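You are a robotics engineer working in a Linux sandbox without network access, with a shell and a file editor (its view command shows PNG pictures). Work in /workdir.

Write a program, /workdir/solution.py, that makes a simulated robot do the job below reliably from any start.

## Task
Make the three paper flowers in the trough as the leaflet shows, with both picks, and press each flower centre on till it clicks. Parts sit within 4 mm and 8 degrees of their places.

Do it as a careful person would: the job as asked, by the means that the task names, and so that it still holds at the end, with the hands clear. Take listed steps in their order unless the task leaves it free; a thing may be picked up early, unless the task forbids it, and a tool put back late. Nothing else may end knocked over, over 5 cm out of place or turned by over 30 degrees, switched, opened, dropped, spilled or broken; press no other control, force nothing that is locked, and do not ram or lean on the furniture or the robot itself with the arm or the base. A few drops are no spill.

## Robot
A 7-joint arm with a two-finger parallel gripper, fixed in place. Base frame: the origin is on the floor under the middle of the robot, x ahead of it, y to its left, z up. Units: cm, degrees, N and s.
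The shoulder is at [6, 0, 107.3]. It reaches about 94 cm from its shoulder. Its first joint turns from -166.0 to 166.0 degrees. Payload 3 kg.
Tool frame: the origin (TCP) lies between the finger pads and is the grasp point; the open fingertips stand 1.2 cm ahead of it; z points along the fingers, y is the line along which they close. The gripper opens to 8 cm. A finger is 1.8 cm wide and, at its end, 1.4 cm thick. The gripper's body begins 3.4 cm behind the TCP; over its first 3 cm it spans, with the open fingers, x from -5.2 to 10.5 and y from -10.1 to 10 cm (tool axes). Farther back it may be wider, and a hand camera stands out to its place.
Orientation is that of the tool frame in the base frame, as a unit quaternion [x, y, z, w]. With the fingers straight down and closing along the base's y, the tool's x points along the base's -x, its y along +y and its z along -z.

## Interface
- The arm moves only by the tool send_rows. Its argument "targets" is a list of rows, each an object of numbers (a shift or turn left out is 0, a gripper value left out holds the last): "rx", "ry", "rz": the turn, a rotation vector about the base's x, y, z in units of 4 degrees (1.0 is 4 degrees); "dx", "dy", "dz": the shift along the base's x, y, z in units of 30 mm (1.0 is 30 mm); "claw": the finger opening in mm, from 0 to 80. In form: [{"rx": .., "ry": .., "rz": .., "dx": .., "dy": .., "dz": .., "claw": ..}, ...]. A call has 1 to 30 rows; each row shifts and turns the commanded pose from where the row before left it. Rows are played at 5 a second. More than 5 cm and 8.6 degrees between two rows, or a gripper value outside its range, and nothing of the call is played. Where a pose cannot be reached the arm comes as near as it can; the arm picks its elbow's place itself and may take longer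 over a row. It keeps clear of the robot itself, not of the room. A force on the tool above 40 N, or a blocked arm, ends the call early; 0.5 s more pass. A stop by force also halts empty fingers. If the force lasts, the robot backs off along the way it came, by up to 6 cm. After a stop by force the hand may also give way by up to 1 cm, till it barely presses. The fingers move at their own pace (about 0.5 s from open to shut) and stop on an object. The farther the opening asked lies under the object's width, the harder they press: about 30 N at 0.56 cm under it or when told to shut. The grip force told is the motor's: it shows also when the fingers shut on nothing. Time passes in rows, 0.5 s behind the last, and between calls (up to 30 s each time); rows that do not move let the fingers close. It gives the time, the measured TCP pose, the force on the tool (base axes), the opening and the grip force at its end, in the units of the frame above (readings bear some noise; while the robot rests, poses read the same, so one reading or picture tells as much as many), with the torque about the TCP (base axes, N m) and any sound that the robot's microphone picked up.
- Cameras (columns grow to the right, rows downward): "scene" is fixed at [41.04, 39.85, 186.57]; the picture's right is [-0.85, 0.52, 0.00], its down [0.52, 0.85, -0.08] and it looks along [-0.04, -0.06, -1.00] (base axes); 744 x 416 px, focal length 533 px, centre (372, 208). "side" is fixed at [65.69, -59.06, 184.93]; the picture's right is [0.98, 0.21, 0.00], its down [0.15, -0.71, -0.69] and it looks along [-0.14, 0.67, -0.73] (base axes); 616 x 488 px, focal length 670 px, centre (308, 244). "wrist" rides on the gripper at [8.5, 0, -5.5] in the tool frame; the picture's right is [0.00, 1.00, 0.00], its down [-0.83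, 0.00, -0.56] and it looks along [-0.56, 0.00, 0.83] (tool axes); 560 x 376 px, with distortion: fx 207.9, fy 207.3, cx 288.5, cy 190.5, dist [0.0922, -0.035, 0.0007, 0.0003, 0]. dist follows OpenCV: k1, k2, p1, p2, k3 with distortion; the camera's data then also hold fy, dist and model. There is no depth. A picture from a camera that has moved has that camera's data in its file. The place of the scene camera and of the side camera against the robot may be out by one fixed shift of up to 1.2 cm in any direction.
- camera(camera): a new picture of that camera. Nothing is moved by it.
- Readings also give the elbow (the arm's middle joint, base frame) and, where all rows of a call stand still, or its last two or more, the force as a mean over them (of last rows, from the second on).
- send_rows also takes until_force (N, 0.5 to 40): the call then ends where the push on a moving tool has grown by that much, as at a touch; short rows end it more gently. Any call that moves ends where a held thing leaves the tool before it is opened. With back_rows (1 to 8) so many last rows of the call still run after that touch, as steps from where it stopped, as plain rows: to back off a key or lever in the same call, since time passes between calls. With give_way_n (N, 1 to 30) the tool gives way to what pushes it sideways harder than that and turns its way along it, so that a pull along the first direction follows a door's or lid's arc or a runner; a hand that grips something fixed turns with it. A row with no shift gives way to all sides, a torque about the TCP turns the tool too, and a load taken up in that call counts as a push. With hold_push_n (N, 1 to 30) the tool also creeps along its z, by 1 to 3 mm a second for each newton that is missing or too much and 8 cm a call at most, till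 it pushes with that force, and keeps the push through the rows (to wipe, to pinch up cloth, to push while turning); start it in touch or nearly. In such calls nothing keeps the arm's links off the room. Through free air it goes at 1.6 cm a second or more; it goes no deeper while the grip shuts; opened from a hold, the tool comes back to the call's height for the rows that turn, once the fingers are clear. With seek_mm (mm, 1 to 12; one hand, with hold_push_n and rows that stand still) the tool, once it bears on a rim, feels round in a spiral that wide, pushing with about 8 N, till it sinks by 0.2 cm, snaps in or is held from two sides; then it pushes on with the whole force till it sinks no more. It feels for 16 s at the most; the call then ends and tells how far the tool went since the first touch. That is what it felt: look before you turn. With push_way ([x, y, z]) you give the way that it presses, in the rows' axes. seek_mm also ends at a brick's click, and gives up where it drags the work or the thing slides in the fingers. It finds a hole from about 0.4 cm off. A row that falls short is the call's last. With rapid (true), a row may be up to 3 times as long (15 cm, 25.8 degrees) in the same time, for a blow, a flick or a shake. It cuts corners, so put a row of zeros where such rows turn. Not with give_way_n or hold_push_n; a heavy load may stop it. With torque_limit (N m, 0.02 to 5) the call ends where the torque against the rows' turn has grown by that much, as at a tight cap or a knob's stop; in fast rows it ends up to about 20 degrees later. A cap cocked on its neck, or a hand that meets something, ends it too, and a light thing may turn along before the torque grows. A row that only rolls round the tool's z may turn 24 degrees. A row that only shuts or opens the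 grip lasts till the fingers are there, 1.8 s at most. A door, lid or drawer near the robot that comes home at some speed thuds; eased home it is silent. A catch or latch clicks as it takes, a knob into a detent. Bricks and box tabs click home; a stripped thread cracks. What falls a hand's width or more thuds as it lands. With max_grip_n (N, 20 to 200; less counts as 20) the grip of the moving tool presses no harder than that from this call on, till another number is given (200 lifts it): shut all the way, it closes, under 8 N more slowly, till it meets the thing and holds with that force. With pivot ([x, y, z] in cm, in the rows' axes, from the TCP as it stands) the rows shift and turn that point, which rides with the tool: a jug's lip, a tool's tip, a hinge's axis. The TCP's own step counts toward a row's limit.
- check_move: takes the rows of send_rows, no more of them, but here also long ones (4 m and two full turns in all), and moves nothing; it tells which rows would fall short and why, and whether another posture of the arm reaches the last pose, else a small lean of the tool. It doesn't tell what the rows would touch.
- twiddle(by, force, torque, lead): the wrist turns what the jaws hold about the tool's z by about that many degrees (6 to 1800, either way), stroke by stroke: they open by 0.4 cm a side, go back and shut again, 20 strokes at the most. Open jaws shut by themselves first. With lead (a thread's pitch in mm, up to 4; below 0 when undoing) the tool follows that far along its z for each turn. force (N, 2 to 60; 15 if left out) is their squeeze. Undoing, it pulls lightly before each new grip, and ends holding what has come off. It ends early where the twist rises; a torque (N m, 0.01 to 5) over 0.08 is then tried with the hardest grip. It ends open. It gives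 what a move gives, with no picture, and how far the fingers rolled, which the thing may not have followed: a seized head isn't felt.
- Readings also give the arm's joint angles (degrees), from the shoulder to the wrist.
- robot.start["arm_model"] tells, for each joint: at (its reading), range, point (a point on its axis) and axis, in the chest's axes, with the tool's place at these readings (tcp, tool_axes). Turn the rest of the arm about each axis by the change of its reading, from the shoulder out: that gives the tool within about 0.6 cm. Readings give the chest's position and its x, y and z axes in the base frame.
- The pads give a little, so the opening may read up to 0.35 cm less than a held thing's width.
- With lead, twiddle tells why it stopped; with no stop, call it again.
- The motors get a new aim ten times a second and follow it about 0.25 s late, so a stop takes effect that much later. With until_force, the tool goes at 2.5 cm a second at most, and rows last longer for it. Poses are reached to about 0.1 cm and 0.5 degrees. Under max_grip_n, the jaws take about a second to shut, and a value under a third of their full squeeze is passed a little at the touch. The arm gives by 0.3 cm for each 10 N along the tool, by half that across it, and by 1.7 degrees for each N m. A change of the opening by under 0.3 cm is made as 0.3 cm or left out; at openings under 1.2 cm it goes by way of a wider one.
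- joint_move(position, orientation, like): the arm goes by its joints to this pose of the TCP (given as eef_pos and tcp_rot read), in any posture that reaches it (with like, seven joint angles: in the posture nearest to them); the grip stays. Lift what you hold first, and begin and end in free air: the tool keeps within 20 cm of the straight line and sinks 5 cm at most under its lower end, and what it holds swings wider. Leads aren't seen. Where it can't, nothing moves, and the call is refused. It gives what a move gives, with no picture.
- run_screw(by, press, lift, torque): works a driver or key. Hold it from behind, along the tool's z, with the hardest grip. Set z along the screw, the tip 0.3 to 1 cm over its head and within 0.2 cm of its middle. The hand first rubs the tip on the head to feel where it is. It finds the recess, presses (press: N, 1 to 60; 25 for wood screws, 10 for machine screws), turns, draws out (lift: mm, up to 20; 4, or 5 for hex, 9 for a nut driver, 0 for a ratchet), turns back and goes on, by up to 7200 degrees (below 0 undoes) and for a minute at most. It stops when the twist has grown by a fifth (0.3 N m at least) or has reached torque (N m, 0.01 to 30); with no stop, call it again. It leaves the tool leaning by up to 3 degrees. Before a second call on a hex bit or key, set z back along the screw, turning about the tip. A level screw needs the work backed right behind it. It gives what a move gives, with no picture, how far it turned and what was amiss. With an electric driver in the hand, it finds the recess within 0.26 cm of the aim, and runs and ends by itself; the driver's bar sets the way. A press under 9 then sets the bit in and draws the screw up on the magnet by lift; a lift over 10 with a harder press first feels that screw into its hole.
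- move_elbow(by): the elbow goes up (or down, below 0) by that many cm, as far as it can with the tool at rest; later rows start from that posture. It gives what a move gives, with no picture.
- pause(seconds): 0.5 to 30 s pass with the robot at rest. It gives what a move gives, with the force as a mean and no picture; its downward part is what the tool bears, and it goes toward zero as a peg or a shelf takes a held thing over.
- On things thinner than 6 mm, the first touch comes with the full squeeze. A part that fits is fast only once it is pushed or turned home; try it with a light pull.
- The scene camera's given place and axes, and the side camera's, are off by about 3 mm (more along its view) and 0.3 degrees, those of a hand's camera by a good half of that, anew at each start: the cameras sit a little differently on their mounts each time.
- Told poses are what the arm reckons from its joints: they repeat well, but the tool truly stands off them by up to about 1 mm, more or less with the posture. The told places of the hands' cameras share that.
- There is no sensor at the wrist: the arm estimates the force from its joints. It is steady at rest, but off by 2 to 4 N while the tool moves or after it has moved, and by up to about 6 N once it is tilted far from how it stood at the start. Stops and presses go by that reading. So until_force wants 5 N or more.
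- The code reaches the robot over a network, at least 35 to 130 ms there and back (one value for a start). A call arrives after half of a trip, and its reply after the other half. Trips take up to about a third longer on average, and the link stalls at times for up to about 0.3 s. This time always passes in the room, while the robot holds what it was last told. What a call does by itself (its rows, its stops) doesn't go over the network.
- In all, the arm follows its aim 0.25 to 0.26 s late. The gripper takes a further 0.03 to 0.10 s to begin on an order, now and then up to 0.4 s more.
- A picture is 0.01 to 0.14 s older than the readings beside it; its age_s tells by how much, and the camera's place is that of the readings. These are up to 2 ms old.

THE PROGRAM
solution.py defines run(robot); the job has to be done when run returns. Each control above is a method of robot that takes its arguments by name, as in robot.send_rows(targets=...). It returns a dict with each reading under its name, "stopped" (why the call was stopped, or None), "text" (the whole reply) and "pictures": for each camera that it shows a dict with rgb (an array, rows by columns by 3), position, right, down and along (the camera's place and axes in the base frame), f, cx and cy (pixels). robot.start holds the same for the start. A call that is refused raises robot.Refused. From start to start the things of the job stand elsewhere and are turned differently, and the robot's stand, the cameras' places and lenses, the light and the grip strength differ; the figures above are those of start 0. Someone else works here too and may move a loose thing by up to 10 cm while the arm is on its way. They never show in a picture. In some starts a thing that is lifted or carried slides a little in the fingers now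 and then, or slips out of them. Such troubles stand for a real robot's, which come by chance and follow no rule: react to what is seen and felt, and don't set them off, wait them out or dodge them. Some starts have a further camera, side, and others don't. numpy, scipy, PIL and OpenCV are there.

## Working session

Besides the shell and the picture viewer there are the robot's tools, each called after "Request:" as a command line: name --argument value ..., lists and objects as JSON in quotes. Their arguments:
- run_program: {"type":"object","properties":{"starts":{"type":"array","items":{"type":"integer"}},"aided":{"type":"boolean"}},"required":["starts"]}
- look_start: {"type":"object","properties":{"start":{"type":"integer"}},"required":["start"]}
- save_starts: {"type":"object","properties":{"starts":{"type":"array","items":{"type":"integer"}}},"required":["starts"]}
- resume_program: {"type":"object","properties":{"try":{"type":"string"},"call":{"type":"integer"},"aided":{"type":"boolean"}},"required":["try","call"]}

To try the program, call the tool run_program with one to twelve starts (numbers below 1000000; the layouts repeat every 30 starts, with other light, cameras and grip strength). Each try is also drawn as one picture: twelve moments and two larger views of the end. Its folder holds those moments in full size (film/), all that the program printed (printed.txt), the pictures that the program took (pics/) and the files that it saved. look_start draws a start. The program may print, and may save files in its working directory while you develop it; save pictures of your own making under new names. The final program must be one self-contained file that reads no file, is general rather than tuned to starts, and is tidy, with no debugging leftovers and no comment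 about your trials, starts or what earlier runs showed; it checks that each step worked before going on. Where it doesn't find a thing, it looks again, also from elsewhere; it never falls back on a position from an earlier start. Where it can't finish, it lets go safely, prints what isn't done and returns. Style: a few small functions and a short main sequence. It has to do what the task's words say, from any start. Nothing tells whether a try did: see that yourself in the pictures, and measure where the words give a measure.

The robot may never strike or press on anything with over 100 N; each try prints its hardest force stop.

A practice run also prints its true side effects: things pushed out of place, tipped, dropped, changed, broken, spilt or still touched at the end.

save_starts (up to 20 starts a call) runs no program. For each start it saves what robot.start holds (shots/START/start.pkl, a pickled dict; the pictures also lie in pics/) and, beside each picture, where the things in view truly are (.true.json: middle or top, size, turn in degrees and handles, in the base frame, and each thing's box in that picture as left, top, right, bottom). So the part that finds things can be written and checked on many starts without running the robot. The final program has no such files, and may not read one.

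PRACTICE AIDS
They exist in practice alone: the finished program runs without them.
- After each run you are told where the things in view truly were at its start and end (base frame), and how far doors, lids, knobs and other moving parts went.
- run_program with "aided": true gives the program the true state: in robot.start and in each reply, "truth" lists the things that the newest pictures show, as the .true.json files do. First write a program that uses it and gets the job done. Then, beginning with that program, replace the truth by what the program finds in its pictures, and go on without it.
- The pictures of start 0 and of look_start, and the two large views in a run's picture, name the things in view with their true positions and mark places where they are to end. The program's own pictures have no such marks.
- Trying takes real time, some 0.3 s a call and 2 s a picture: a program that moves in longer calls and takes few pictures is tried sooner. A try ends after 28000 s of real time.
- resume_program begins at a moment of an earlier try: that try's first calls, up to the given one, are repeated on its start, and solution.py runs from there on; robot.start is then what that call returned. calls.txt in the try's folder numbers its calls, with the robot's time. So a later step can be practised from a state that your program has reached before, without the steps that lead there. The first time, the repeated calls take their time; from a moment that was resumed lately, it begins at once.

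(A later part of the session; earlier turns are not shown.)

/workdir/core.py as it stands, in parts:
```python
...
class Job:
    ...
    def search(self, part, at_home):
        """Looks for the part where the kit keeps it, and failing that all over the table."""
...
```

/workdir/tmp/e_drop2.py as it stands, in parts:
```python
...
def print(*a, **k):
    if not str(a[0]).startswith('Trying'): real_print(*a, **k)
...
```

View /workdir/tmp/v.png

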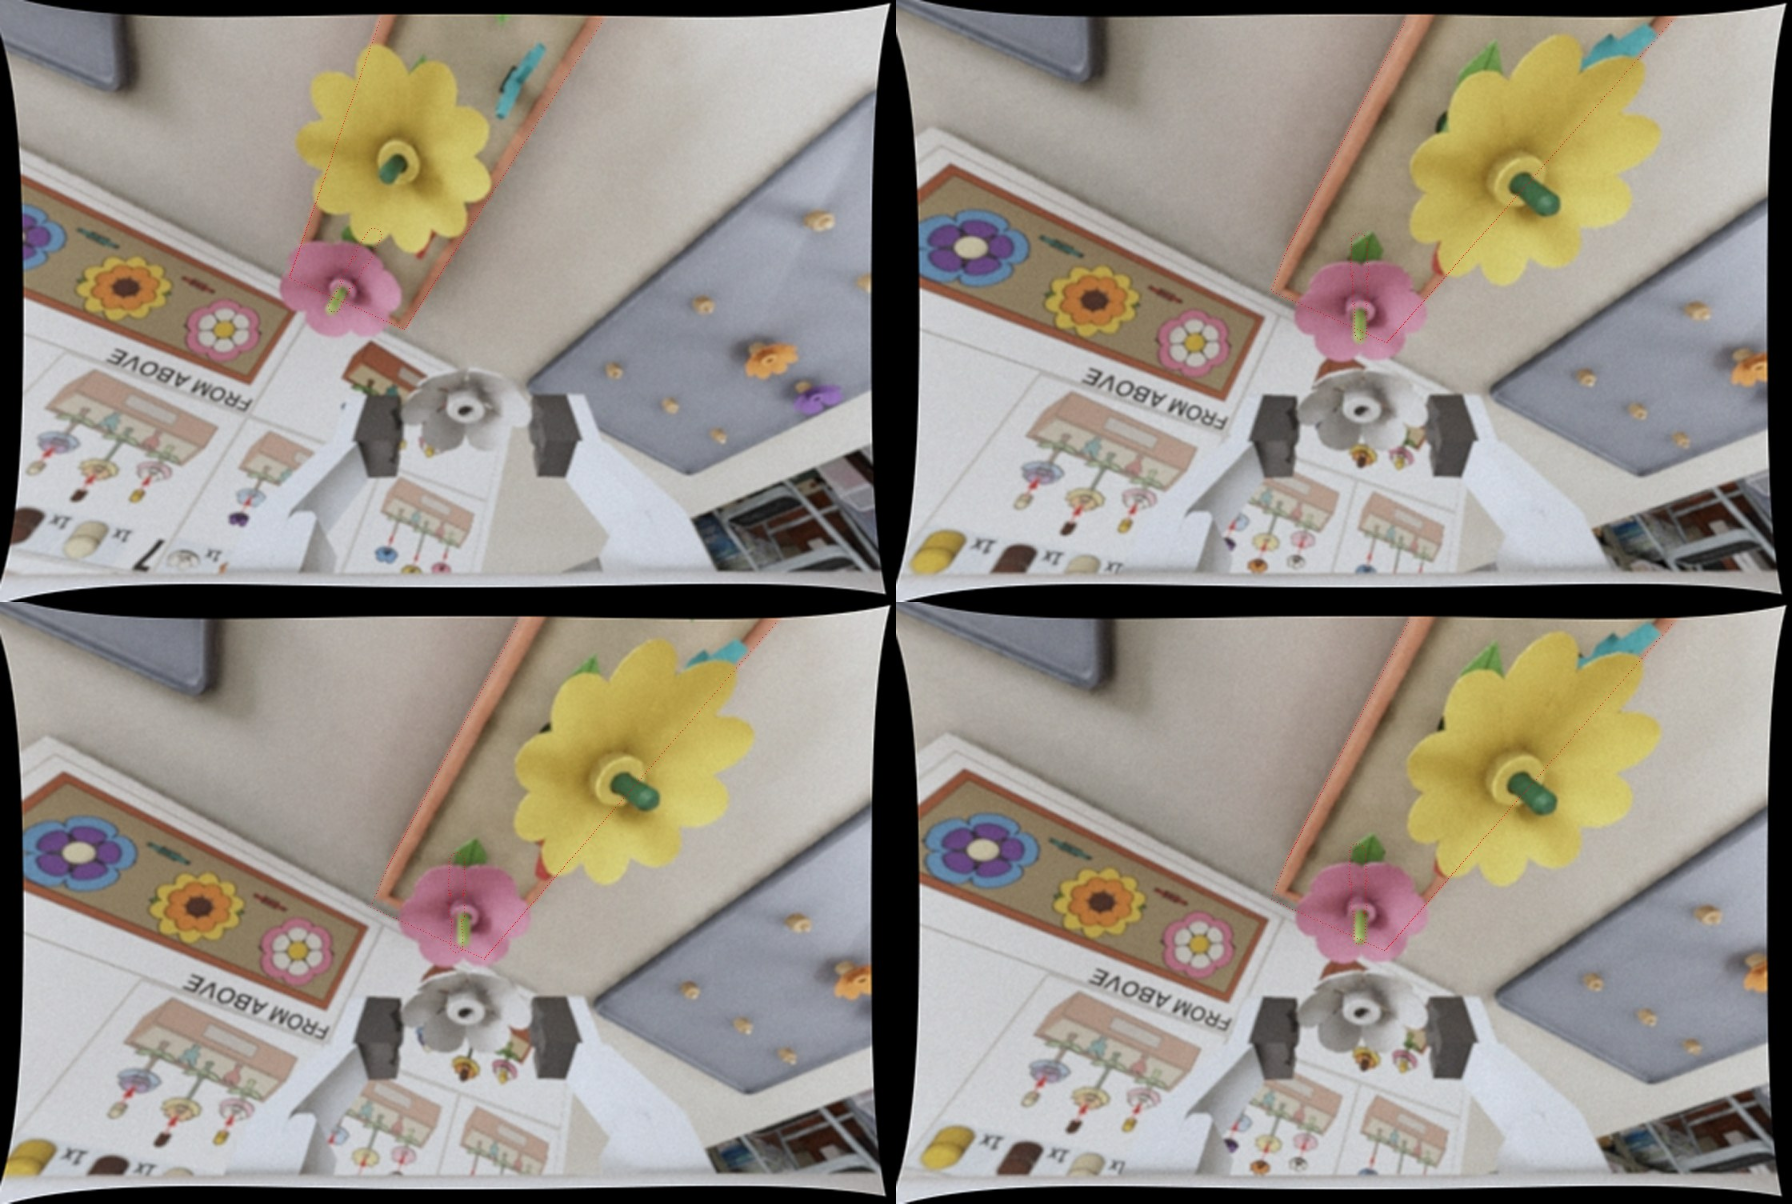

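```bash
cd /workdir && awk '/PLAN yellow ring/{f=1} /PLAN blue ring/{f=0} f' runs/043_start121/log.txt | cut -c1-170 | head -70
```

```text
#416 PLAN yellow ring 1.21 heading 123 lean 7
    #417 t521 n12 [17.41 71.96 91.66] h123 e[ 0.02  0.05 -0.04] F[-0.3, -0.1, -1.2] gap 6.44 0.0
    #418 t523 n4 [17.47 71.91 81.59] h123 e[ 0.08 -0.   -0.01] F[-0.7, -1.1, 1.6] gap 6.44 0.0
 p107 close yellow ring 1.00 [23.15 75.8  76.3 ] yaw 32.8 tilt 0.4 
    #420 t524 n3 [23.35 75.68 81.62] h123 e[0.07 0.   0.02] F[-0.3, -1.0, -0.5] gap 6.44 0.0
    #421 t525 n1 [23.3  75.67 81.59] h123 e[ 0.02 -0.01 -0.01] F[-0.3, -0.6, 0.1] gap 6.44 0.1
 p108 close yellow ring 1.00 [23.14 75.71 76.36] yaw 32.7 tilt 0.4 
    #423 t526 n1 [23.18 75.72 79.68] h123 e[0.04 0.02 0.02] F[-0.4, -1.1, 0.3] gap 6.44 0.1
    #424 t527 n3 [23.14 75.73 77.67] h123 e[0.   0.03 0.01] F[-0.8, -0.4, -0.4] gap 6.44 0.0
    #425 t530 n9 [23.15 75.74 77.68] h123 e[0.01 0.04 0.02] F[-0.8, -0.3, -0.9] gap 6.44 0.0
    #426 t530 n1 [23.15 75.74 77.69] h123 e[0.01 0.04 0.03] F[-0.7, -0.2, -0.8] gap 5.54 1.3
    #427 t531 n1 [23.15 75.74 77.69] h123 e[0.01 0.04 0.03] F[-0.7, -0.3, -0.7] gap 5.54 0.5
 p109 rest yellow ring 0.92 [0.33 0.01 1.32] change [0.15 0.01 0.  ] 
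    #429 t533 n5 [23.14 75.73 81.32] h123 e[ 0.    0.03 -0.04] F[-1.3, -1.1, 0.4] gap 5.54 1.3
    #430 t536 n11 [40.7  50.82 81.34] h87 e[ 0.    0.01 -0.02] F[-0.3, 0.8, -0.4] gap 5.54 1.0
    #431 t537 n4 [40.69 50.8  91.77] h87 e[-0.01 -0.01 -0.05] F[0.2, -0.1, -2.9] gap 5.54 1.1
    #432 t539 n4 [43.84 40.57 92.85] h69 e[ 0.    0.02 -0.  ] F[-0.1, -0.7, -0.2] gap 5.54 0.7
 p110 held yellow ring 0.76 [0.34 0.   1.32] change [ 0.01 -0.01 -0.  ] [0.68 0.96 0.63] 
 p110 base trough 0.99 [48.89 38.59 75.03] yaw -129.5 tilt 0.0 
 p110 stem dark green stem 0.92 [49.36 38.22 77.13] yaw -129.5 tilt 0.2 
    #434 t540 n2 [49.41 38.43 92.76] h69 e[-0.02  0.03 -0.02] F[-0.9, 0.0, 0.4] gap 5.54 1.4
    #435 t542 n9 [49.44 38.46 92.76] h69 e[ 0.01  0.06 -0.02] F[-0.7, -0.6, -1.2] gap 5.54 0.7
 p111 held yellow ring 0.80 [0.34 0.05 1.32] change [ 0.    0.05 -0.01] [-0.29  0.17  0.31] 
 p111 base trough 0.99 [48.94 38.62 74.93] yaw -129.5 tilt 0.1 
 p111 stem dark green stem 0.92 [49.4  38.24 77.03] yaw -129.5 tilt 0.3 
miss [ 0.08 -0.09 -0.13] [-0.17 -0.26  0.57]
    #437 t545 n9 [49.53 38.32 92.64] h69 e[ 0.02  0.01 -0.01] F[-0.4, -1.5, -0.8] gap 5.54 0.9
 p112 held yellow ring 0.83 [0.34 0.05 1.31] change [ 0.  0. -0.] [-0.17  0.15 -0.47] 
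 p112 base trough 0.99 [48.92 38.61 74.96] yaw -129.5 tilt 0.1 
 p112 stem dark green stem 0.96 [49.38 38.23 77.06] yaw -129.5 tilt 0.3 
miss [ 0.01  0.07 -0.  ] [-0.07 -0.43  0.1 ]
    #439 t548 n9 [49.51 38.38 92.63] h69 e[-0.01  0.   -0.02] F[-0.9, -0.4, -0.2] gap 5.54 0.3
 p113 held yellow ring 0.80 [0.34 0.05 1.32] change [ 0. -0.  0.] [0.1  0.01 0.02] 
 p113 base trough 0.99 [48.94 38.63 74.93] yaw -129.5 tilt 0.0 
 p113 stem dark green stem 0.94 [49.41 38.25 77.03] yaw -129.5 tilt 0.3 
miss [ 0.01  0.   -0.03] [-0.02 -0.32  0.1 ]
    #441 t550 n8 [49.56 38.39 89.66] h69 e[ 0.03  0.01 -0.06] F[-1.1, -0.5, 0.1] gap 5.54 1.4
 p114 held yellow ring 0.69 [0.55 0.02 1.21] change [ 0.2  -0.03 -0.11] [-1.38 17.76 -0.58] 
TROUBLE the yellow ring did not go on
 p115 held yellow ring 0.70 [0.55 0.02 1.21] change [-0.  0. -0.] [-0.03 -0.07  0.02] 
    #444 t552 n4 [49.5  38.43 94.45] h69 e[-0.03  0.05 -0.05] F[-0.6, -0.1, -1.1] gap 5.54 0.9
    #445 t553 n4 [43.83 40.45 92.58] h69 e[ 0.02 -0.01 -0.01] F[-0.4, -0.7, 0.0] gap 5.54 1.2
 p116 held yellow ring 0.72 [0.55 0.01 1.21] change [ 0.   -0.01  0.  ] [0.28 0.21 0.15] 
 p116 base trough 0.99 [48.84 38.56 75.04] yaw -129.6 tilt 0.0 
 p116 stem dark green stem 0.96 [49.29 38.18 77.14] yaw -129.6 tilt 1.0 
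    #447 t555 n3 [49.46 38.31 92.77] h69 e[ 0.01  0.04 -0.  ] F[-0.4, -0.1, 0.5] gap 5.54 0.7
    #448 t557 n9 [49.44 38.28 92.76] h69 e[-0.01  0.01 -0.01] F[-1.0, -0.3, -0.1] gap 5.54 0.8
 p117 held yellow ring 0.71 [0.55 0.02 1.21] change [-0.    0.01 -0.  ] [-0.16 -0.1   0.14] 
 p117 base trough 0.98 [48.92 38.62 74.92] yaw -129.6 tilt 0.1 
 p117 stem dark green stem 0.93 [49.38 38.24 77.02] yaw -129.6 tilt 0.6 
miss [ 0.05 -0.03 -0.17] [-0.32 -0.22  0.13]
    #450 t560 n9 [49.55 38.25 92.62] h69 e[0.05 0.01 0.02] F[-0.7, 0.6, -0.1] gap 5.54 0.7
 p118 held yellow ring 0.71 [0.55 0.03 1.21] change [0. 0. 0.] [-0.12  0.06 -0.15] 
 p118 base trough 0.98 [48.94 38.64 74.91] yaw -129.6 tilt 0.1 
 p118 stem dark green stem 0.93 [49.4  38.26 77.01] yaw -129.6 tilt 0.4 
miss [-0.08 -0.01 -0.03] [-0.29 -0.29 -0.05]
    #452 t562 n9 [49.41 38.22 92.54] h69 e[-0.01 -0.01 -0.03] F[-0.1, 1.3, -0.5] gap 5.54 1.1
 p119 held yellow ring 0.72 [0.55 0.02 1.21] change [-0.   -0.01  0.  ] [ 0.13 -0.01 -0.02] 
 p119 base trough 0.98 [48.93 38.63 74.92] yaw -129.6 tilt 0.1 
 p119 stem dark green stem 0.94 [49.39 38.26 77.02] yaw -129.6 tilt 0.4 
miss [0.07 0.01 0.04] [-0.24 -0.14  0.  ]
    #454 t565 n9 [49.51 38.24 92.62] h69 e[0.02 0.   0.01] F[-0.4, 0.2, -0.5] gap 5.54 0.6
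 p120 held yellow ring 0.70 [0.55 0.02 1.21] change [-0.    0.01 -0.  ] [-0.1  -0.01 -0.03] 
 p120 base trough 0.98 [48.94 38.64 74.92] yaw -129.6 tilt 0.1 
 p120 stem dark green stem 0.92 [49.4  38.26 77.02] yaw -129.6 tilt 0.4 
miss [-0.03  0.   -0.06] [-0.29 -0.24 -0.08]
    #456 t567 n8 [49.47 38.25 89.67] h69 e[0.01 0.01 0.02] F[0.6, -0.4, 0.6] gap 5.54 0.8
 p121 held yellow ring 0.76 [0.55 0.02 1.21] change [ 0.   -0.01  0.  ] [0.27 0.24 0.1 ] 
    #458 t569 n5 [49.49 38.29 87.74] h69 e[ 0.03  0.05 -0.01] F[0.2, 0.2, -1.1] gap 5.54 0.7
    #459 t570 n1 [49.48 38.29 87.75] h69 e[ 0.02  0.05 -0.  ] F[0.2, 0.2, -1.0] gap 6.44 0.1
```

```bash
cd /workdir && python3 - <<'E'
import cv2,numpy as np
fs=['043_start121/d113_place','043_start121/d114_held','043_start121/d137_place','043_start121/d138_held','043_start121/d150_place','043_start121/d151_held','043_start129/d138_place','043_start129/d139_held','043_start128/d129_place','043_start128/d130_held']
ims=[cv2.imread(f'runs/{n}.jpg')[250:650,380:780] for n in fs]
ims+= [ims[0]*0]*2
cv2.imwrite('tmp/v.png',np.vstack([np.hstack(ims[i:i+4]) for i in (0,4,8)]))
E
```

```text
(no output)
```

View /workdir/tmp/v.png

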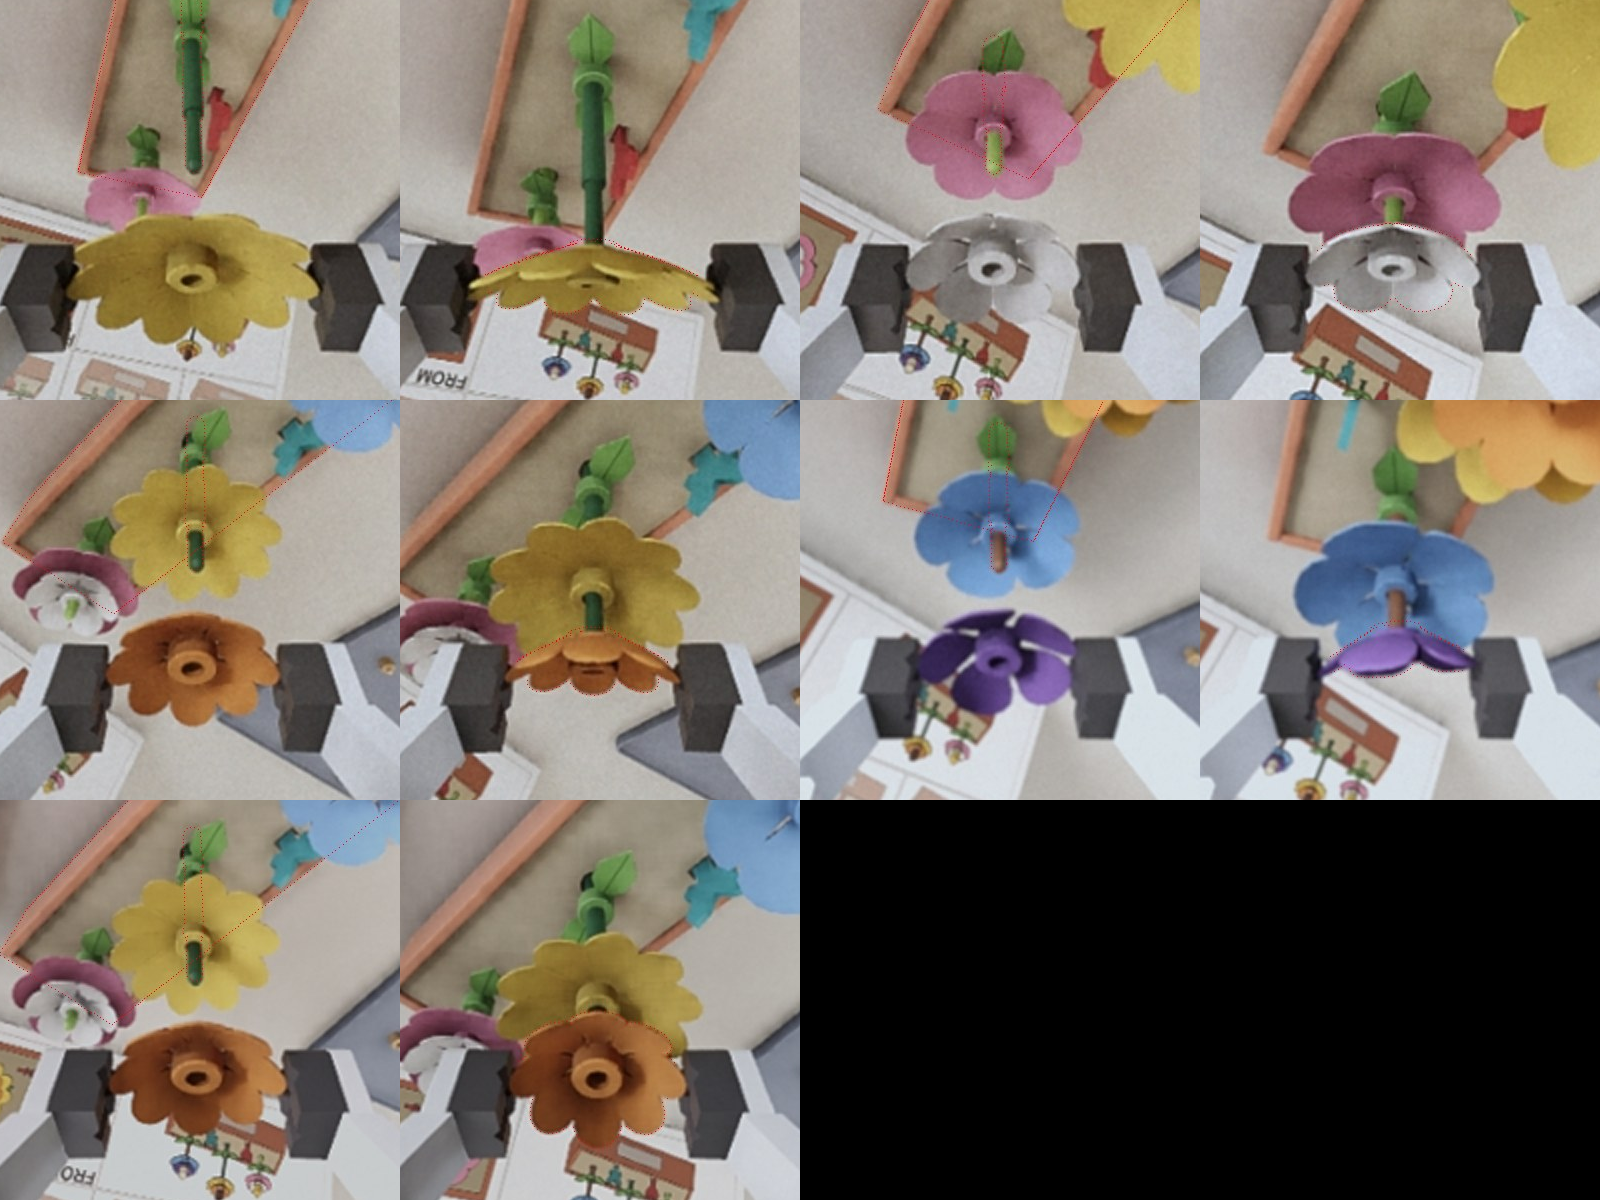

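```bash
cd /workdir && cat > tmp/ringstat.py <<'E'
import sys,glob,re,numpy as np
num=lambda s: np.array([float(x) for x in s.split()])
for d in sorted(sum([glob.glob('runs/'+a+'*') for a in sys.argv[1:]],[])):
    try: L=open(d+'/log.txt').read().split('\n')
    except: continue
    out=[];me=''
    for i,l in enumerate(L):
        if l.startswith('table'): me=re.findall(r'\[([^\]]*)\]',l)[-1]
        m=re.search(r' rest (\w+) ring \S+ \[([^\]]*)\] change \[([^\]]*)\]',l)
        if m:
            z=[num(re.search(r'\[([^\]]*)\]',x).group(1))[2] for x in L[max(i-14,0):i] if ' close ' in x]
            # swivel at first descent
            sw=None;seen=False
            for x in L[i+1:i+70]:
                if x.startswith('miss'): seen=True; last=True
                elif ' held ' in x and seen:
                    nx=L[L.index(x,i)+1]
                    if ' base ' not in nx: sw=num(re.findall(r'\[([^\]]*)\]',x)[2])[1]; break
                if 'PLAN' in x: break
            out.append(f"{m.group(1)[:2]} {num(m.group(3))[0]:+.2f}/{z[-1]-76.3 if z else 0:+.2f}/{'-' if sw is None else '%+.0f'%sw}")
    print(d[5:].replace('_start',' '),'[',' '.join(me.split()),']',' '.join(out))
E
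python3 tmp/ringstat.py 039 043
```

```text
039 104 [ 0.2 -0.05 -0.09 ] pi +0.08/+0.01/-0 ye -0.03/+0.01/+0 bl +0.06/-0.04/+1 wh +0.11/+0.00/+0 or +0.06/-0.02/-2 pu +0.07/-0.02/-0
039 107 [ -0.14 0.1 0.11 ] pi -0.01/+0.01/+1 ye -0.05/-0.05/+0 bl -0.01/-0.03/-0 wh -0.02/-0.02/-2 or -0.01/-0.02/+0 pu -0.03/+0.00/+1
039 108 [ -0.1 0.15 -0.22 ] pi +0.07/-0.04/+0
039 118 [ 0.16 0.01 -0.31 ] pi -0.02/-0.07/-0 ye +0.03/+0.00/-0 bl +0.06/+0.02/+0 wh +0.08/+0.06/+0 or +0.07/-0.04/+19
039 119 [ 0.19 0.15 -0.37 ] 
039 62 [ -0.1 0.07 -0.27 ] pi +0.12/+0.04/+0 ye +0.03/-0.10/+0 bl +0.16/+0.00/+0 wh +0.07/-0.04/+0 or +0.10/-0.02/-1 pu +0.13/+0.01/+0
039 66 [ 0.07 -0.06 -0.17 ] pi +0.06/+0.00/-0 ye +0.07/-0.01/+0 bl +0.13/+0.03/+0 wh +0.07/-0.08/-0 or +0.10/-0.02/-0 pu +0.13/-0.03/-0
039 68 [ 0.09 0.1 -0.17 ] pi +0.09/-0.01/-0 ye +0.12/+0.01/+0 bl +0.07/+0.01/+0 wh +0.06/-0.03/-2 or +0.06/-0.01/-2 pu +0.07/+0.01/+1
039 84 [ -0.2 0.02 0.06 ] pi +0.11/+0.02/+0 ye +0.05/-0.02/+0 bl +0.10/+0.05/-0 wh +0.10/+0.00/+0 or +0.19/+0.07/-1 pu +0.01/+0.01/+0
039 87 [ 0.25 0.1 -0.32 ] pi +0.05/+0.00/+0 ye +0.08/-0.02/-0 bl +0.06/+0.02/-0 wh +0.09/+0.00/-0 or +0.05/-0.02/+0 pu -0.04/-0.05/-1
039 91 [ 0.01 -0.13 -0.02 ] pi +0.08/-0.05/-0 ye +0.06/+0.00/-1 bl +0.08/+0.00/-0 wh +0.02/-0.04/-2 or +0.04/-0.01/-1 pu +0.04/-0.01/+1
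039 93 [ 0. 0.1 -0.24 ] pi +0.01/+0.00/-0 ye +0.05/-0.02/+0 bl -0.04/-0.05/+1 wh +0.02/-0.06/-0 or +0.08/+0.01/-0 pu -0.07/-0.04/-0 pu +0.09/-0.72/+1
043 120 [ 0.04 0. 0. ] pi +0.10/-0.05/+0 ye +0.05/-0.05/-0 bl +0.04/-0.04/+0 wh +0.01/-0.11/-2 or +0.05/-0.06/-1 pu +0.12/-0.06/-0
043 121 [ -0.37 0.12 0.17 ] pi +0.12/+0.01/-0 ye +0.15/+0.06/+18 bl +0.16/+0.04/+0 wh +0.15/+0.00/+8 or +0.14/+0.00/+25 pu +0.13/+0.01/+1
043 122 [ 0.17 0.08 -0.47 ] pi +0.07/-0.01/-0 ye +0.05/+0.01/+0 bl +0.04/-0.03/-0 wh +0.05/-0.01/+0 or +0.08/+0.01/-1 pu +0.04/-0.01/-0
043 123 [ 0.1 0.11 -0.26 ] pi +0.10/+0.02/+0 ye +0.09/+0.06/- ye +0.07/+0.00/+0 bl +0.07/+0.01/-1 wh +0.14/+0.04/+3 or +0.08/-0.01/-2 pu +0.10/-0.04/+1
043 124 [ -0.42 0.17 0.2 ] pi -0.01/-0.04/-0 ye +0.05/-0.01/+0 bl +0.07/-0.01/+0 wh +0.02/-0.06/-1 or +0.03/-0.03/-1 pu +0.02/-0.07/+1
043 125 [ -0.22 0.05 0.02 ] pi +0.01/-0.02/-0 ye -0.09/-0.05/-0 bl -0.01/-0.07/-0 wh -0.02/-0.02/-2 or -0.00/-0.03/-1 pu -0.04/-0.11/+0
043 126 [ 0.06 -0.14 -0.09 ] pi +0.06/-0.05/-0 ye +0.06/-0.05/-0 bl +0.08/-0.02/+0 wh +0.04/-0.09/- wh +0.01/+0.00/-2 or -0.01/-0.08/-1 pu +0.08/-0.08/+1
043 127 [ -0.02 -0.13 -0.14 ] pi +0.09/+0.02/+1 ye +0.11/+0.07/+0 bl +0.07/+0.00/-0 wh +0.08/+0.05/+0
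043 128 [ -0.3 0.01 0.27 ] pi +0.11/-0.02/-0 ye +0.01/-0.06/-0 bl +0.07/-0.09/+0 wh +0.10/-0.05/-2 or +0.06/-0.14/-10 pu +0.10/-0.05/- pu +0.12/-0.81/+1
043 129 [ -0.02 0.04 -0.32 ] pi +0.08/+0.03/-0 ye +0.10/+0.03/-0 bl +0.07/-0.02/+0 wh +0.10/+0.01/-2 or +0.11/+0.00/-1 pu +0.12/+0.06/+30
043 130 [ -0.14 -0.21 -0.29 ] pi -0.10/-0.16/+0 ye -0.09/-0.18/-1 bl -0.09/-0.16/+0 wh -0.08/-0.14/+0 or -0.10/-0.18/+0 pu -0.06/-0.17/+1
043 131 [ -0.25 -0.11 -0.12 ] pi +0.02/-0.09/-0 ye +0.05/-0.08/+0 bl +0.07/-0.09/-0 wh +0.07/-0.10/-3 or +0.11/-0.09/-1 pu +0.09/-0.11/-1
```

```bash
cd /workdir && awk '/PLAN yellow ring/{f=1} /PLAN blue ring/{f=0} f' runs/039_start62/log.txt | cut -c1-190 | head -40; ls runs/039_start62 | head -3;  ls runs/039_start62/pics | head -5; ls runs | wc -l; du -sh runs; df -h . | tail -1
```

```text
#357 PLAN yellow ring 1.00 heading 121 lean 0
    #358 t475 n10 [18.28 71.08 91.68] h121 e[-0.01  0.03 -0.02] F[-0.2, -0.8, -0.4] gap 6.32 0.1
    #359 t476 n4 [18.25 71.1  81.63] h121 e[-0.04  0.05  0.03] F[0.3, 1.7, 0.9] gap 6.32 0.1
 p97 close yellow ring 1.00 [24.13 74.69 76.3 ] yaw -5.2 tilt 0.2 | err [ 0.04 -0.11 -0.02] yaw -0.2 true tilt 0
    #361 t477 n3 [24.24 74.68 81.62] h121 e[-0.06  0.04  0.02] F[0.5, 1.1, -0.1] gap 6.32 0.1
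    #362 t478 n1 [24.25 74.65 81.55] h121 e[-0.05  0.01 -0.05] F[0.6, 0.7, -0.6] gap 6.32 0.2
 p98 close yellow ring 0.94 [24.13 74.85 76.2 ] yaw -5.5 tilt 0.7 | err [ 0.03  0.05 -0.12] yaw -0.5 true tilt 0
    #364 t479 n1 [24.09 74.88 79.53] h121 e[-0.05  0.04  0.03] F[0.8, -0.8, -0.2] gap 6.32 0.0
    #365 t481 n2 [24.15 74.86 77.48] h121 e[ 0.01  0.02 -0.02] F[0.7, -0.6, 0.0] gap 6.32 0.0
    #366 t483 n9 [24.12 74.86 77.45] h121 e[-0.02  0.02 -0.05] F[1.4, -0.4, -0.5] gap 6.32 0.0
    #367 t484 n1 [24.12 74.86 77.46] h121 e[-0.02  0.02 -0.04] F[1.0, -0.4, -0.6] gap 5.54 0.6
    #368 t485 n1 [24.13 74.86 77.46] h121 e[-0.01  0.02 -0.04] F[0.9, -0.4, -0.5] gap 5.54 0.9
 p99 rest yellow ring 0.99 [0.05 0.   1.26] change [0.03 0.   0.  ] | err [ 0.06  0.02 -0.12] yaw -0.3 true tilt 0
    #370 t486 n5 [24.09 74.82 81.14] h121 e[-0.05 -0.02 -0.06] F[0.3, 1.3, -2.5] gap 5.54 0.7
    #371 t489 n8 [36.03 55.93 81.16] h98 e[ 0.03  0.02 -0.04] F[1.8, 0.5, -0.9] gap 5.54 0.8
    #372 t490 n4 [35.99 55.92 91.76] h98 e[-0.01  0.01 -0.  ] F[0.0, 1.1, -2.5] gap 5.54 0.8
    #373 t492 n6 [40.34 40.97 92.66] h77 e[-0.03  0.   -0.02] F[-0.7, 2.2, -0.7] gap 5.54 0.8
 p100 held yellow ring 0.97 [0.05 0.02 1.24] change [ 0.    0.01 -0.02] [0.46 0.31 0.62] | err [ 0.01  0.07 -0.09] yaw -0.4 true tilt 0
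 p100 base trough 1.00 [46.32 40.14 75.04] yaw 166.9 tilt 0.1 | err [ 0.02 -0.06  0.06] yaw -0.1 true tilt 0
 p100 stem dark green stem 0.97 [46.18 39.56 77.14] yaw 166.9 tilt 0.3 | err [ 0.06 -0.03  0.04] yaw -0.0 true tilt 0
    #375 t494 n2 [46.13 39.66 92.65] h78 e[-0.04  0.04 -0.03] F[-2.1, 2.4, 0.0] gap 5.54 0.5
    #376 t496 n9 [46.13 39.65 92.69] h78 e[-0.04  0.03  0.01] F[-0.3, 0.9, 0.4] gap 5.54 0.7
 p101 held yellow ring 0.92 [0.05 0.01 1.24] change [ 0.   -0.01 -0.  ] [ 0.31 -0.    0.15] | err [-0.01  0.04 -0.04] yaw -0.9 true tilt 0
 p101 base trough 0.99 [46.32 40.13 75.05] yaw 166.9 tilt 0.1 | err [ 0.02 -0.07  0.07] yaw -0.1 true tilt 0
 p101 stem dark green stem 0.98 [46.18 39.55 77.15] yaw 166.9 tilt 0.3 | err [ 0.06 -0.03  0.05] yaw 0.0 true tilt 0
miss [ 0.05 -0.06 -0.03] [-0.06  0.57 -0.14]
    #378 t499 n9 [46.22 39.58 92.62] h78 e[ 0.    0.02 -0.03] F[1.3, 0.3, -1.0] gap 5.54 0.6
 p102 held yellow ring 0.89 [0.05 0.01 1.24] change [ 0. -0. -0.] [ 0.03  0.01 -0.04] | err [ 0.05  0.02 -0.  ] yaw -0.9 true tilt 0
 p102 base trough 1.00 [46.32 40.16 75.05] yaw 167.0 tilt 0.1 | err [ 0.02 -0.04  0.07] yaw -0.0 true tilt 0
 p102 stem dark green stem 0.98 [46.18 39.57 77.15] yaw 167.0 tilt 0.2 | err [ 0.06 -0.02  0.05] yaw 0.0 true tilt 0
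miss [-0.01 -0.04  0.04] [-0.06  0.58 -0.13]
    #380 t502 n9 [46.18 39.5  92.66] h78 e[-0.03 -0.02 -0.03] F[-0.1, 1.5, -0.7] gap 5.54 0.5
 p103 held yellow ring 0.92 [0.05 0.01 1.24] change [0. 0. 0.] [-0.11  0.03  0.04] | err [0.03 0.02 0.02] yaw -1.0 true tilt 0
 p103 base trough 0.99 [46.33 40.15 75.05] yaw 167.0 tilt 0.1 | err [ 0.03 -0.05  0.06] yaw -0.0 true tilt 0
 p103 stem dark green stem 0.96 [46.19 39.57 77.15] yaw 167.0 tilt 0.2 | err [ 0.08 -0.01  0.05] yaw 0.0 true tilt 0
miss [0.03 0.08 0.  ] [-0.06  0.46 -0.09]
    #382 t504 n9 [46.24 39.63 92.64] h78 e[ 0.    0.03 -0.05] F[0.4, 0.9, -0.5] gap 5.54 0.6
 p104 held yellow ring 0.89 [0.05 0.01 1.24] change [-0. -0. -0.] [ 0.06 -0.01 -0.01] | err [-0.01  0.03  0.02] yaw -0.9 true tilt 0
 p104 base trough 1.00 [46.32 40.14 75.07] yaw 166.9 tilt 0.1 | err [ 0.01 -0.06  0.08] yaw -0.1 true tilt 0
 p104 stem dark green stem 0.99 [46.18 39.56 77.17] yaw 166.9 tilt 0.2 | err [ 0.06 -0.03  0.07] yaw -0.0 true tilt 0
calls.txt
d002_table.jpg
d003_leaflet.jpg
000_scene.json
000_scene.png
000_side.json
000_side.png
000_wrist.json
133
6.6G	runs
/dev/vda        252G  8.2G   74G  11% /
```

```bash
cd /workdir && cat > tmp/relstat.py <<'E'
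import sys,glob,re,numpy as np
num=lambda s: np.array([float(x) for x in s.split()])
rows=[]
for d in sorted(sum([glob.glob('runs/'+a+'*') for a in sys.argv[1:]],[])):
    try: L=open(d+'/log.txt').read().split('\n')
    except: continue
    cur=None;h=0
    for i,l in enumerate(L):
        m=re.search(r'\] h(-?\d+) e',l)
        if m: h=np.radians(float(m.group(1)))
        ex=np.array([-np.cos(h),-np.sin(h),0]); ey=np.array([-np.sin(h),np.cos(h),0])
        e=re.search(r'\| err \[([^\]]*)\].*true tilt (\S+)',l)
        if 'PLAN' in l: cur=dict(name=' '.join(l.split()[2:4]),run=d,lean=l.split()[-1]); rows.append(cur)
        if 'TROUBLE' in l or 'DROP' in l: cur=None
        if cur is None or not e: continue
        E=num(e.group(1)); v=np.array([E@ex,E@ey,E[2]])
        if ' close ' in l: cur['close']=v
        if ' rest ' in l: cur['rest']=v; cur['b']=num(re.search(r'change \[([^\]]*)\]',l).group(1))[0]
        if ' held ' in l and ' base ' in L[i+1] and L[min(i+3,len(L)-1)].startswith('miss') and '| err' in L[i+2]:
            cur['held']=v; S=num(re.search(r'\| err \[([^\]]*)\]',L[i+2]).group(1)); cur['stem']=np.array([S@ex,S@ey,S[2]])
import pickle; pickle.dump(rows,open('tmp/rel.pkl','wb'))
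np.set_printoptions(precision=3,suppress=True)
for kind in ('pink ring','yellow ring','blue ring','white ring','orange ring','purple ring','ring','leaves','centre'):
    R=[r for r in rows if r['name'].endswith(kind) and all(k in r for k in ('close','rest','held','stem')) and abs(r['held']-r['stem']).max()<.35]
    if len(R)<3: continue
    A=lambda k: np.array([r[k] for r in R]); rel=A('held')-A('stem'); b=A('b')
    print(kind,len(R),'close',A('close').mean(0),'rest',A('rest').mean(0),'held',A('held').mean(0),'stem',A('stem').mean(0),'\n   rel',rel.mean(0),rel.std(0),'b',b.mean().round(3),b.std().round(3),'slope relx~b',np.polyfit(b,rel[:,0],1),'relx~relz',np.polyfit(rel[:,2],rel[:,0],1))
E
python3 tmp/relstat.py 03 04
```

```text
pink ring 40 close [-0.003  0.001 -0.043] rest [ 0.055 -0.003 -0.047] held [ 0.042 -0.005  0.033] stem [ 0.005 -0.025  0.014] 
   rel [0.037 0.02  0.019] [0.057 0.066 0.086] b 0.057 0.047 slope relx~b [0.56  0.005] relx~relz [0.319 0.031]
yellow ring 41 close [-0.024 -0.011 -0.046] rest [ 0.018 -0.011 -0.049] held [0.02  0.026 0.022] stem [0.01  0.002 0.028] 
   rel [ 0.011  0.024 -0.006] [0.083 0.046 0.075] b 0.045 0.061 slope relx~b [ 0.589 -0.016] relx~relz [0.505 0.013]
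blue ring 37 close [-0.095 -0.06  -0.048] rest [-0.033 -0.047 -0.049] held [-0.041 -0.048  0.038] stem [-0.017  0.001  0.037] 
   rel [-0.024 -0.049  0.001] [0.061 0.069 0.108] b 0.057 0.042 slope relx~b [ 0.475 -0.051] relx~relz [ 0.121 -0.024]
white ring 38 close [ 0.001 -0.001 -0.013] rest [ 0.054 -0.019 -0.015] held [ 0.041 -0.007  0.042] stem [ 0.016 -0.033  0.002] 
   rel [0.025 0.025 0.039] [0.072 0.048 0.122] b 0.052 0.048 slope relx~b [0.401 0.005] relx~relz [0.407 0.009]
orange ring 39 close [-0.005 -0.019 -0.005] rest [ 0.064 -0.012 -0.003] held [0.064 0.021 0.062] stem [ 0.003 -0.001 -0.021] 
   rel [0.061 0.023 0.083] [0.086 0.046 0.108] b 0.064 0.048 slope relx~b [0.472 0.031] relx~relz [0.328 0.034]
purple ring 36 close [-0.003 -0.012  0.029] rest [-0.022 -0.052 -0.009] held [-0.038 -0.029  0.034] stem [-0.007  0.01   0.072] 
   rel [-0.031 -0.039 -0.038] [0.083 0.046 0.109] b 0.036 0.058 slope relx~b [ 0.513 -0.05 ] relx~relz [ 0.431 -0.015]
ring 231 close [-0.021 -0.017 -0.022] rest [ 0.024 -0.023 -0.029] held [ 0.016 -0.006  0.038] stem [ 0.002 -0.008  0.021] 
   rel [0.014 0.002 0.017] [0.081 0.063 0.109] b 0.052 0.052 slope relx~b [ 0.571 -0.016] relx~relz [0.393 0.008]
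leaves 124 close [-0.009 -0.009  0.029] rest [ 0.069 -0.01  -0.048] held [ 0.061 -0.002  0.052] stem [ 0.006 -0.014  0.03 ] 
   rel [0.055 0.012 0.022] [0.072 0.043 0.09 ] b 0.071 0.047 slope relx~b [0.64  0.009] relx~relz [0.238 0.05 ]
centre 38 close [ 0.005 -0.01   0.008] rest [ 0.002 -0.011  0.01 ] held [-0.006 -0.001  0.013] stem [ 0.013 -0.002 -0.014] 
   rel [-0.019  0.002  0.027] [0.056 0.037 0.104] b -0.002 0.041 slope relx~b [ 0.341 -0.018] relx~relz [ 0.231 -0.025]
```

```bash
cd /workdir && python3 - <<'E'
import re
s=open('tmp/relstat.py').read()
s=s.replace("if ' close ' in l: cur['close']=v","if ' close ' in l: cur['close']=v; cur['zc']=num(re.search(r'\\[([^\\]]*)\\]',l).group(1))[2]-76.3")
s=s.replace("cur['held']=v;","cur['held']=v; cur['zt']=num(re.search(r'\\[([^\\]]*)\\]',L[i+1]).group(1))[2]-75; cur['hz']=num(re.search(r'\\[([^\\]]*)\\]',l).group(1))[2]-cur.get('rz',0);")
s=s.replace("cur['rest']=v;","cur['rest']=v; cur['rz']=num(re.search(r'\\[([^\\]]*)\\]',l).group(1))[2];")
s=s[:s.index("for kind in")]+'''
for kinds in (('pink ring','yellow ring','white ring','orange ring'),('leaves',),('pink ring','yellow ring','white ring','orange ring','leaves')):
    R=[r for r in rows if r['name'].endswith(kinds) and all(k in r for k in ('close','rest','held','stem')) and abs(r['held']-r['stem']).max()<.35 and abs(r['zc'])<.3 and r['lean'] in('0','7')]
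    A=lambda k: np.array([r[k] for r in R]); rel=A('held')-A('stem')
    print(kinds,len(R),'std',rel.std(0),'mean',rel.mean(0),{k:(A(k).mean().round(3),A(k).std().round(3)) for k in ('b','zc','zt','hz')})
    for ks in (['b'],['zc'],['zt'],['b','zt'],['zc','zt'],['b','zc','zt'],['b','zc','zt','hz']):
        X=np.c_[np.array([A(k) for k in ks]).T,np.ones(len(R))]; c=np.linalg.lstsq(X,rel[:,0],rcond=None)[0]; r=rel[:,0]-X@c
        print('  ',ks,c,r.std().round(3),'+-',np.sqrt(np.diag(np.linalg.inv(X.T@X)))*r.std())
'''
open('tmp/relstat2.py','w').write(s)
E
python3 tmp/relstat2.py 03 04
```

```text
('pink ring', 'yellow ring', 'white ring', 'orange ring') 137 std [0.074 0.052 0.103] mean [0.034 0.021 0.036] {'b': (np.float64(0.056), np.float64(0.049)), 'zc': (np.float64(-0.031), np.float64(0.043)), 'zt': (np.float64(0.031), np.float64(0.074)), 'hz': (np.float64(-0.013), np.float64(0.028))}
   ['b'] [ 0.624 -0.001] 0.067 +- [0.116 0.009]
   ['zc'] [0.527 0.051] 0.07 +- [0.139 0.007]
   ['zt'] [-0.346  0.045] 0.069 +- [0.08  0.006]
   ['b', 'zt'] [ 0.665 -0.378  0.009] 0.061 +- [0.106 0.071 0.008]
   ['zc', 'zt'] [ 0.615 -0.394  0.066] 0.064 +- [0.128 0.075 0.007]
   ['b', 'zc', 'zt'] [ 0.534  0.357 -0.4    0.028] 0.059 +- [0.114 0.13  0.07  0.011]
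   ['b', 'zc', 'zt', 'hz'] [ 0.488  0.439 -0.421 -0.534  0.027] 0.057 +- [0.111 0.129 0.068 0.177 0.01 ]
('leaves',) 84 std [0.061 0.044 0.088] mean [0.042 0.01  0.009] {'b': (np.float64(0.069), np.float64(0.045)), 'zc': (np.float64(-0.043), np.float64(0.038)), 'zt': (np.float64(0.024), np.float64(0.079)), 'hz': (np.float64(-0.029), np.float64(0.026))}
   ['b'] [0.379 0.016] 0.058 +- [0.141 0.012]
   ['zc'] [0.585 0.067] 0.056 +- [0.161 0.009]
   ['zt'] [-0.022  0.042] 0.061 +- [0.084 0.007]
   ['b', 'zt'] [ 0.411 -0.077  0.015] 0.058 +- [0.145 0.082 0.012]
   ['zc', 'zt'] [ 0.586 -0.028  0.067] 0.056 +- [0.161 0.078 0.009]
   ['b', 'zc', 'zt'] [ 0.266  0.482 -0.063  0.046] 0.055 +- [0.147 0.168 0.079 0.015]
   ['b', 'zc', 'zt', 'hz'] [ 0.303  0.486 -0.101 -0.342  0.034] 0.055 +- [0.148 0.166 0.082 0.247 0.017]
('pink ring', 'yellow ring', 'white ring', 'orange ring', 'leaves') 221 std [0.069 0.05  0.098] mean [0.037 0.017 0.025] {'b': (np.float64(0.061), np.float64(0.048)), 'zc': (np.float64(-0.036), np.float64(0.042)), 'zt': (np.float64(0.028), np.float64(0.076)), 'hz': (np.float64(-0.019), np.float64(0.028))}
   ['b'] [0.541 0.004] 0.064 +- [0.09  0.007]
   ['zc'] [0.525 0.056] 0.066 +- [0.105 0.006]
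   ['zt'] [-0.213  0.043] 0.067 +- [0.06  0.005]
   ['b', 'zt'] [ 0.594 -0.261  0.008] 0.061 +- [0.086 0.055 0.007]
   ['zc', 'zt'] [ 0.567 -0.243  0.064] 0.063 +- [0.102 0.056 0.006]
   ['b', 'zc', 'zt'] [ 0.477  0.367 -0.271  0.029] 0.059 +- [0.09  0.103 0.053 0.009]
   ['b', 'zc', 'zt', 'hz'] [ 0.45   0.439 -0.3   -0.507  0.024] 0.058 +- [0.088 0.102 0.052 0.14  0.009]
```

```bash
cd /workdir && ls runs/043_start129 | grep -E 'd14[0-8]'; awk '/p140 held/{f=1} /#553/{f=0} f' runs/043_start129/log.txt | cut -c1-150 | head -40; python3 - <<'E'
import cv2,numpy as np,glob
fs=['d142_place','d143_held','d144_check','d145_check','d146_check','d148_close']
ims=[cv2.imread(glob.glob(f'runs/043_start129/{n}*')[0])[150:650,330:830] for n in fs]
cv2.imwrite('tmp/v.png',np.vstack([np.hstack(ims[i:i+3]) for i in (0,3)]))
E
```

```text
d140_held.jpg
d141_held.jpg
d141_place.jpg
d142_held.jpg
d142_place.jpg
d143_held.jpg
d144_check_purple_ring.jpg
d144_place.jpg
d145_check_purple_ring.jpg
d145_place.jpg
d146_check_purple_ring.jpg
d146_place.jpg
d147_close_purple_ring.jpg
d148_close_purple_ring.jpg
 p140 held purple ring 0.74 [0.8  0.01 1.37] change [ 0.04  0.01 -0.09] [1.06 2.53 0.8 ] 
    #522 t693 n4 [58.12 35.39 94.51] h89 e[-0.08  0.01  0.01] F[-0.6, -0.6, -1.8] gap 3.8 1.3
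    #524 t697 n13 [52.41 25.93 97.99] h29 e[-0.01  0.03 -0.01] F[0.0, -0.6, -0.7] gap 3.8 0.9
 p141 held purple ring 0.64 [0.79 0.03 1.39] change [-0.    0.02  0.02] [-1.49 -0.26 -0.13] 
 p141 base trough 0.93 [56.16 27.92 75.01] yaw 70.2 tilt 0.0 
 p141 stem light brown stem 0.92 [58.14 35.18 77.06] yaw 69.7 tilt 0.5 
    #526 t704 n30 [58.07 35.02 92.07] h156 e[-0.04  0.03 -0.03] F[1.3, 0.2, 0.1] gap 3.8 2.0
    #527 t705 n4 [58.25 35.28 91.93] h160 e[-0.06 -0.03  0.04] F[0.7, 0.1, 0.7] gap 3.8 1.2
    #528 t706 n1 [58.24 35.29 91.51] h160 e[-0.07 -0.02  0.01] F[0.6, 0.2, 0.7] gap 3.8 0.9
    #529 t708 n9 [58.26 35.37 91.48] h160 e[-0.05  0.06 -0.02] F[-0.1, 0.1, -0.5] gap 3.8 1.2
 p142 held purple ring 0.72 [0.78 0.01 1.4 ] change [-0.01 -0.02  0.01] [ 0.24 -0.57 -1.24] 
 p142 base trough 0.81 [56.26 28.05 75.  ] yaw 70.1 tilt 0.1 
 p142 stem light brown stem 0.81 [58.25 35.31 77.1 ] yaw 70.1 tilt 0.5 
miss [ 0.01 -0.03 -0.04] [-1.38 -0.64 -0.55]
    #531 t711 n8 [58.32 35.31 88.58] h160 e[0.   0.03 0.02] F[0.8, 0.4, 0.1] gap 3.77 1.0
 p143 held purple ring 0.42 [ 0.74 -0.07  1.5 ] change [-0.05 -0.08  0.1 ] [ 2.37 -3.01 -4.24] 
    #533 t712 n2 [58.34 35.31 88.13] h160 e[0.02 0.03 0.07] F[1.4, -0.2, 2.7] gap 3.8 0.6
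    #534 t713 n1 [58.25 35.27 88.  ] h160 e[-0.07 -0.01 -0.06] F[0.8, 0.6, 0.6] gap 4.68 0.2
    #535 t715 n4 [58.28 35.31 91.07] h160 e[-0.04  0.03  0.01] F[1.0, 0.9, 0.4] gap 4.68 0.1
    #536 t716 n1 [58.28 35.31 91.72] h160 e[-0.04  0.03  0.02] F[0.8, 0.4, -0.3] gap 4.68 0.1
    #537 t722 n30 [56.43 34.21 92.98] h36 e[-0.06  0.04  0.01] F[-0.5, 0.1, -0.9] gap 7.98 0.0
    #538 t723 n3 [56.46 34.18 93.01] h34 e[0.01 0.04 0.01] F[0.5, 0.6, 0.2] gap 7.98 0.0
 p144 base trough 0.98 [56.14 27.99 75.01] yaw 70.2 tilt 0.0 
 p144 stem light brown stem 0.79 [58.12 35.25 77.03] yaw 71.6 tilt 0.4 
 p144 check purple ring 0.57 [58.17 35.25 86.95] yaw 85.8 tilt 2.0 
    #540 t726 n8 [57.53 33.33 93.03] h74 e[-0.05  0.04  0.03] F[0.6, 0.1, 0.4] gap 7.98 0.1
 p145 base trough 1.00 [56.16 28.01 74.99] yaw 70.0 tilt 0.0 
 p145 stem light brown stem 0.86 [58.16 35.26 77.01] yaw 72.6 tilt 0.3 
 p145 check purple ring 0.31 [58.16 35.34 86.79] yaw 42.0 tilt 1.9 
    #542 t730 n17 [56.1  35.53 93.  ] h-6 e[-0.02  0.02 -0.  ] F[-0.1, -0.8, -0.1] gap 7.98 0.0
 p146 base trough 0.97 [56.14 28.   75.06] yaw 70.1 tilt 0.1 
 p146 stem light brown stem 0.84 [58.13 35.25 77.07] yaw 73.7 tilt 0.3 
 p146 check purple ring 0.48 [58.07 35.27 86.84] yaw 70.7 tilt 2.2 
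TROUBLE the purple ring is not down
    #544 t732 n1 [56.08 35.55 94.54] h-6 e[-0.04  0.04  0.04] F[-0.2, -2.1, -0.1] gap 7.98 0.0
#551 PLAN purple ring 2.14 heading 68 lean 2
    #552 t737 n16 [51.57 37.89 92.67] h68 e[-0.05  0.03 -0.  ] F[0.3, -0.7, -0.9] gap 4.81 0.0
 p147 close purple ring 0.43 [58.26 35.21 86.95] yaw 81.9 tilt 2.0 
    #554 t738 n3 [58.03 35.25 92.68] h68 e[-0.07  0.03  0.03] F[0.4, 0.5, -1.2] gap 4.81 0.1
    #555 t739 n1 [58.03 35.24 92.68] h68 e[-0.07  0.02  0.03] F[0.7, 0.3, -1.0] gap 4.81 0.1
```

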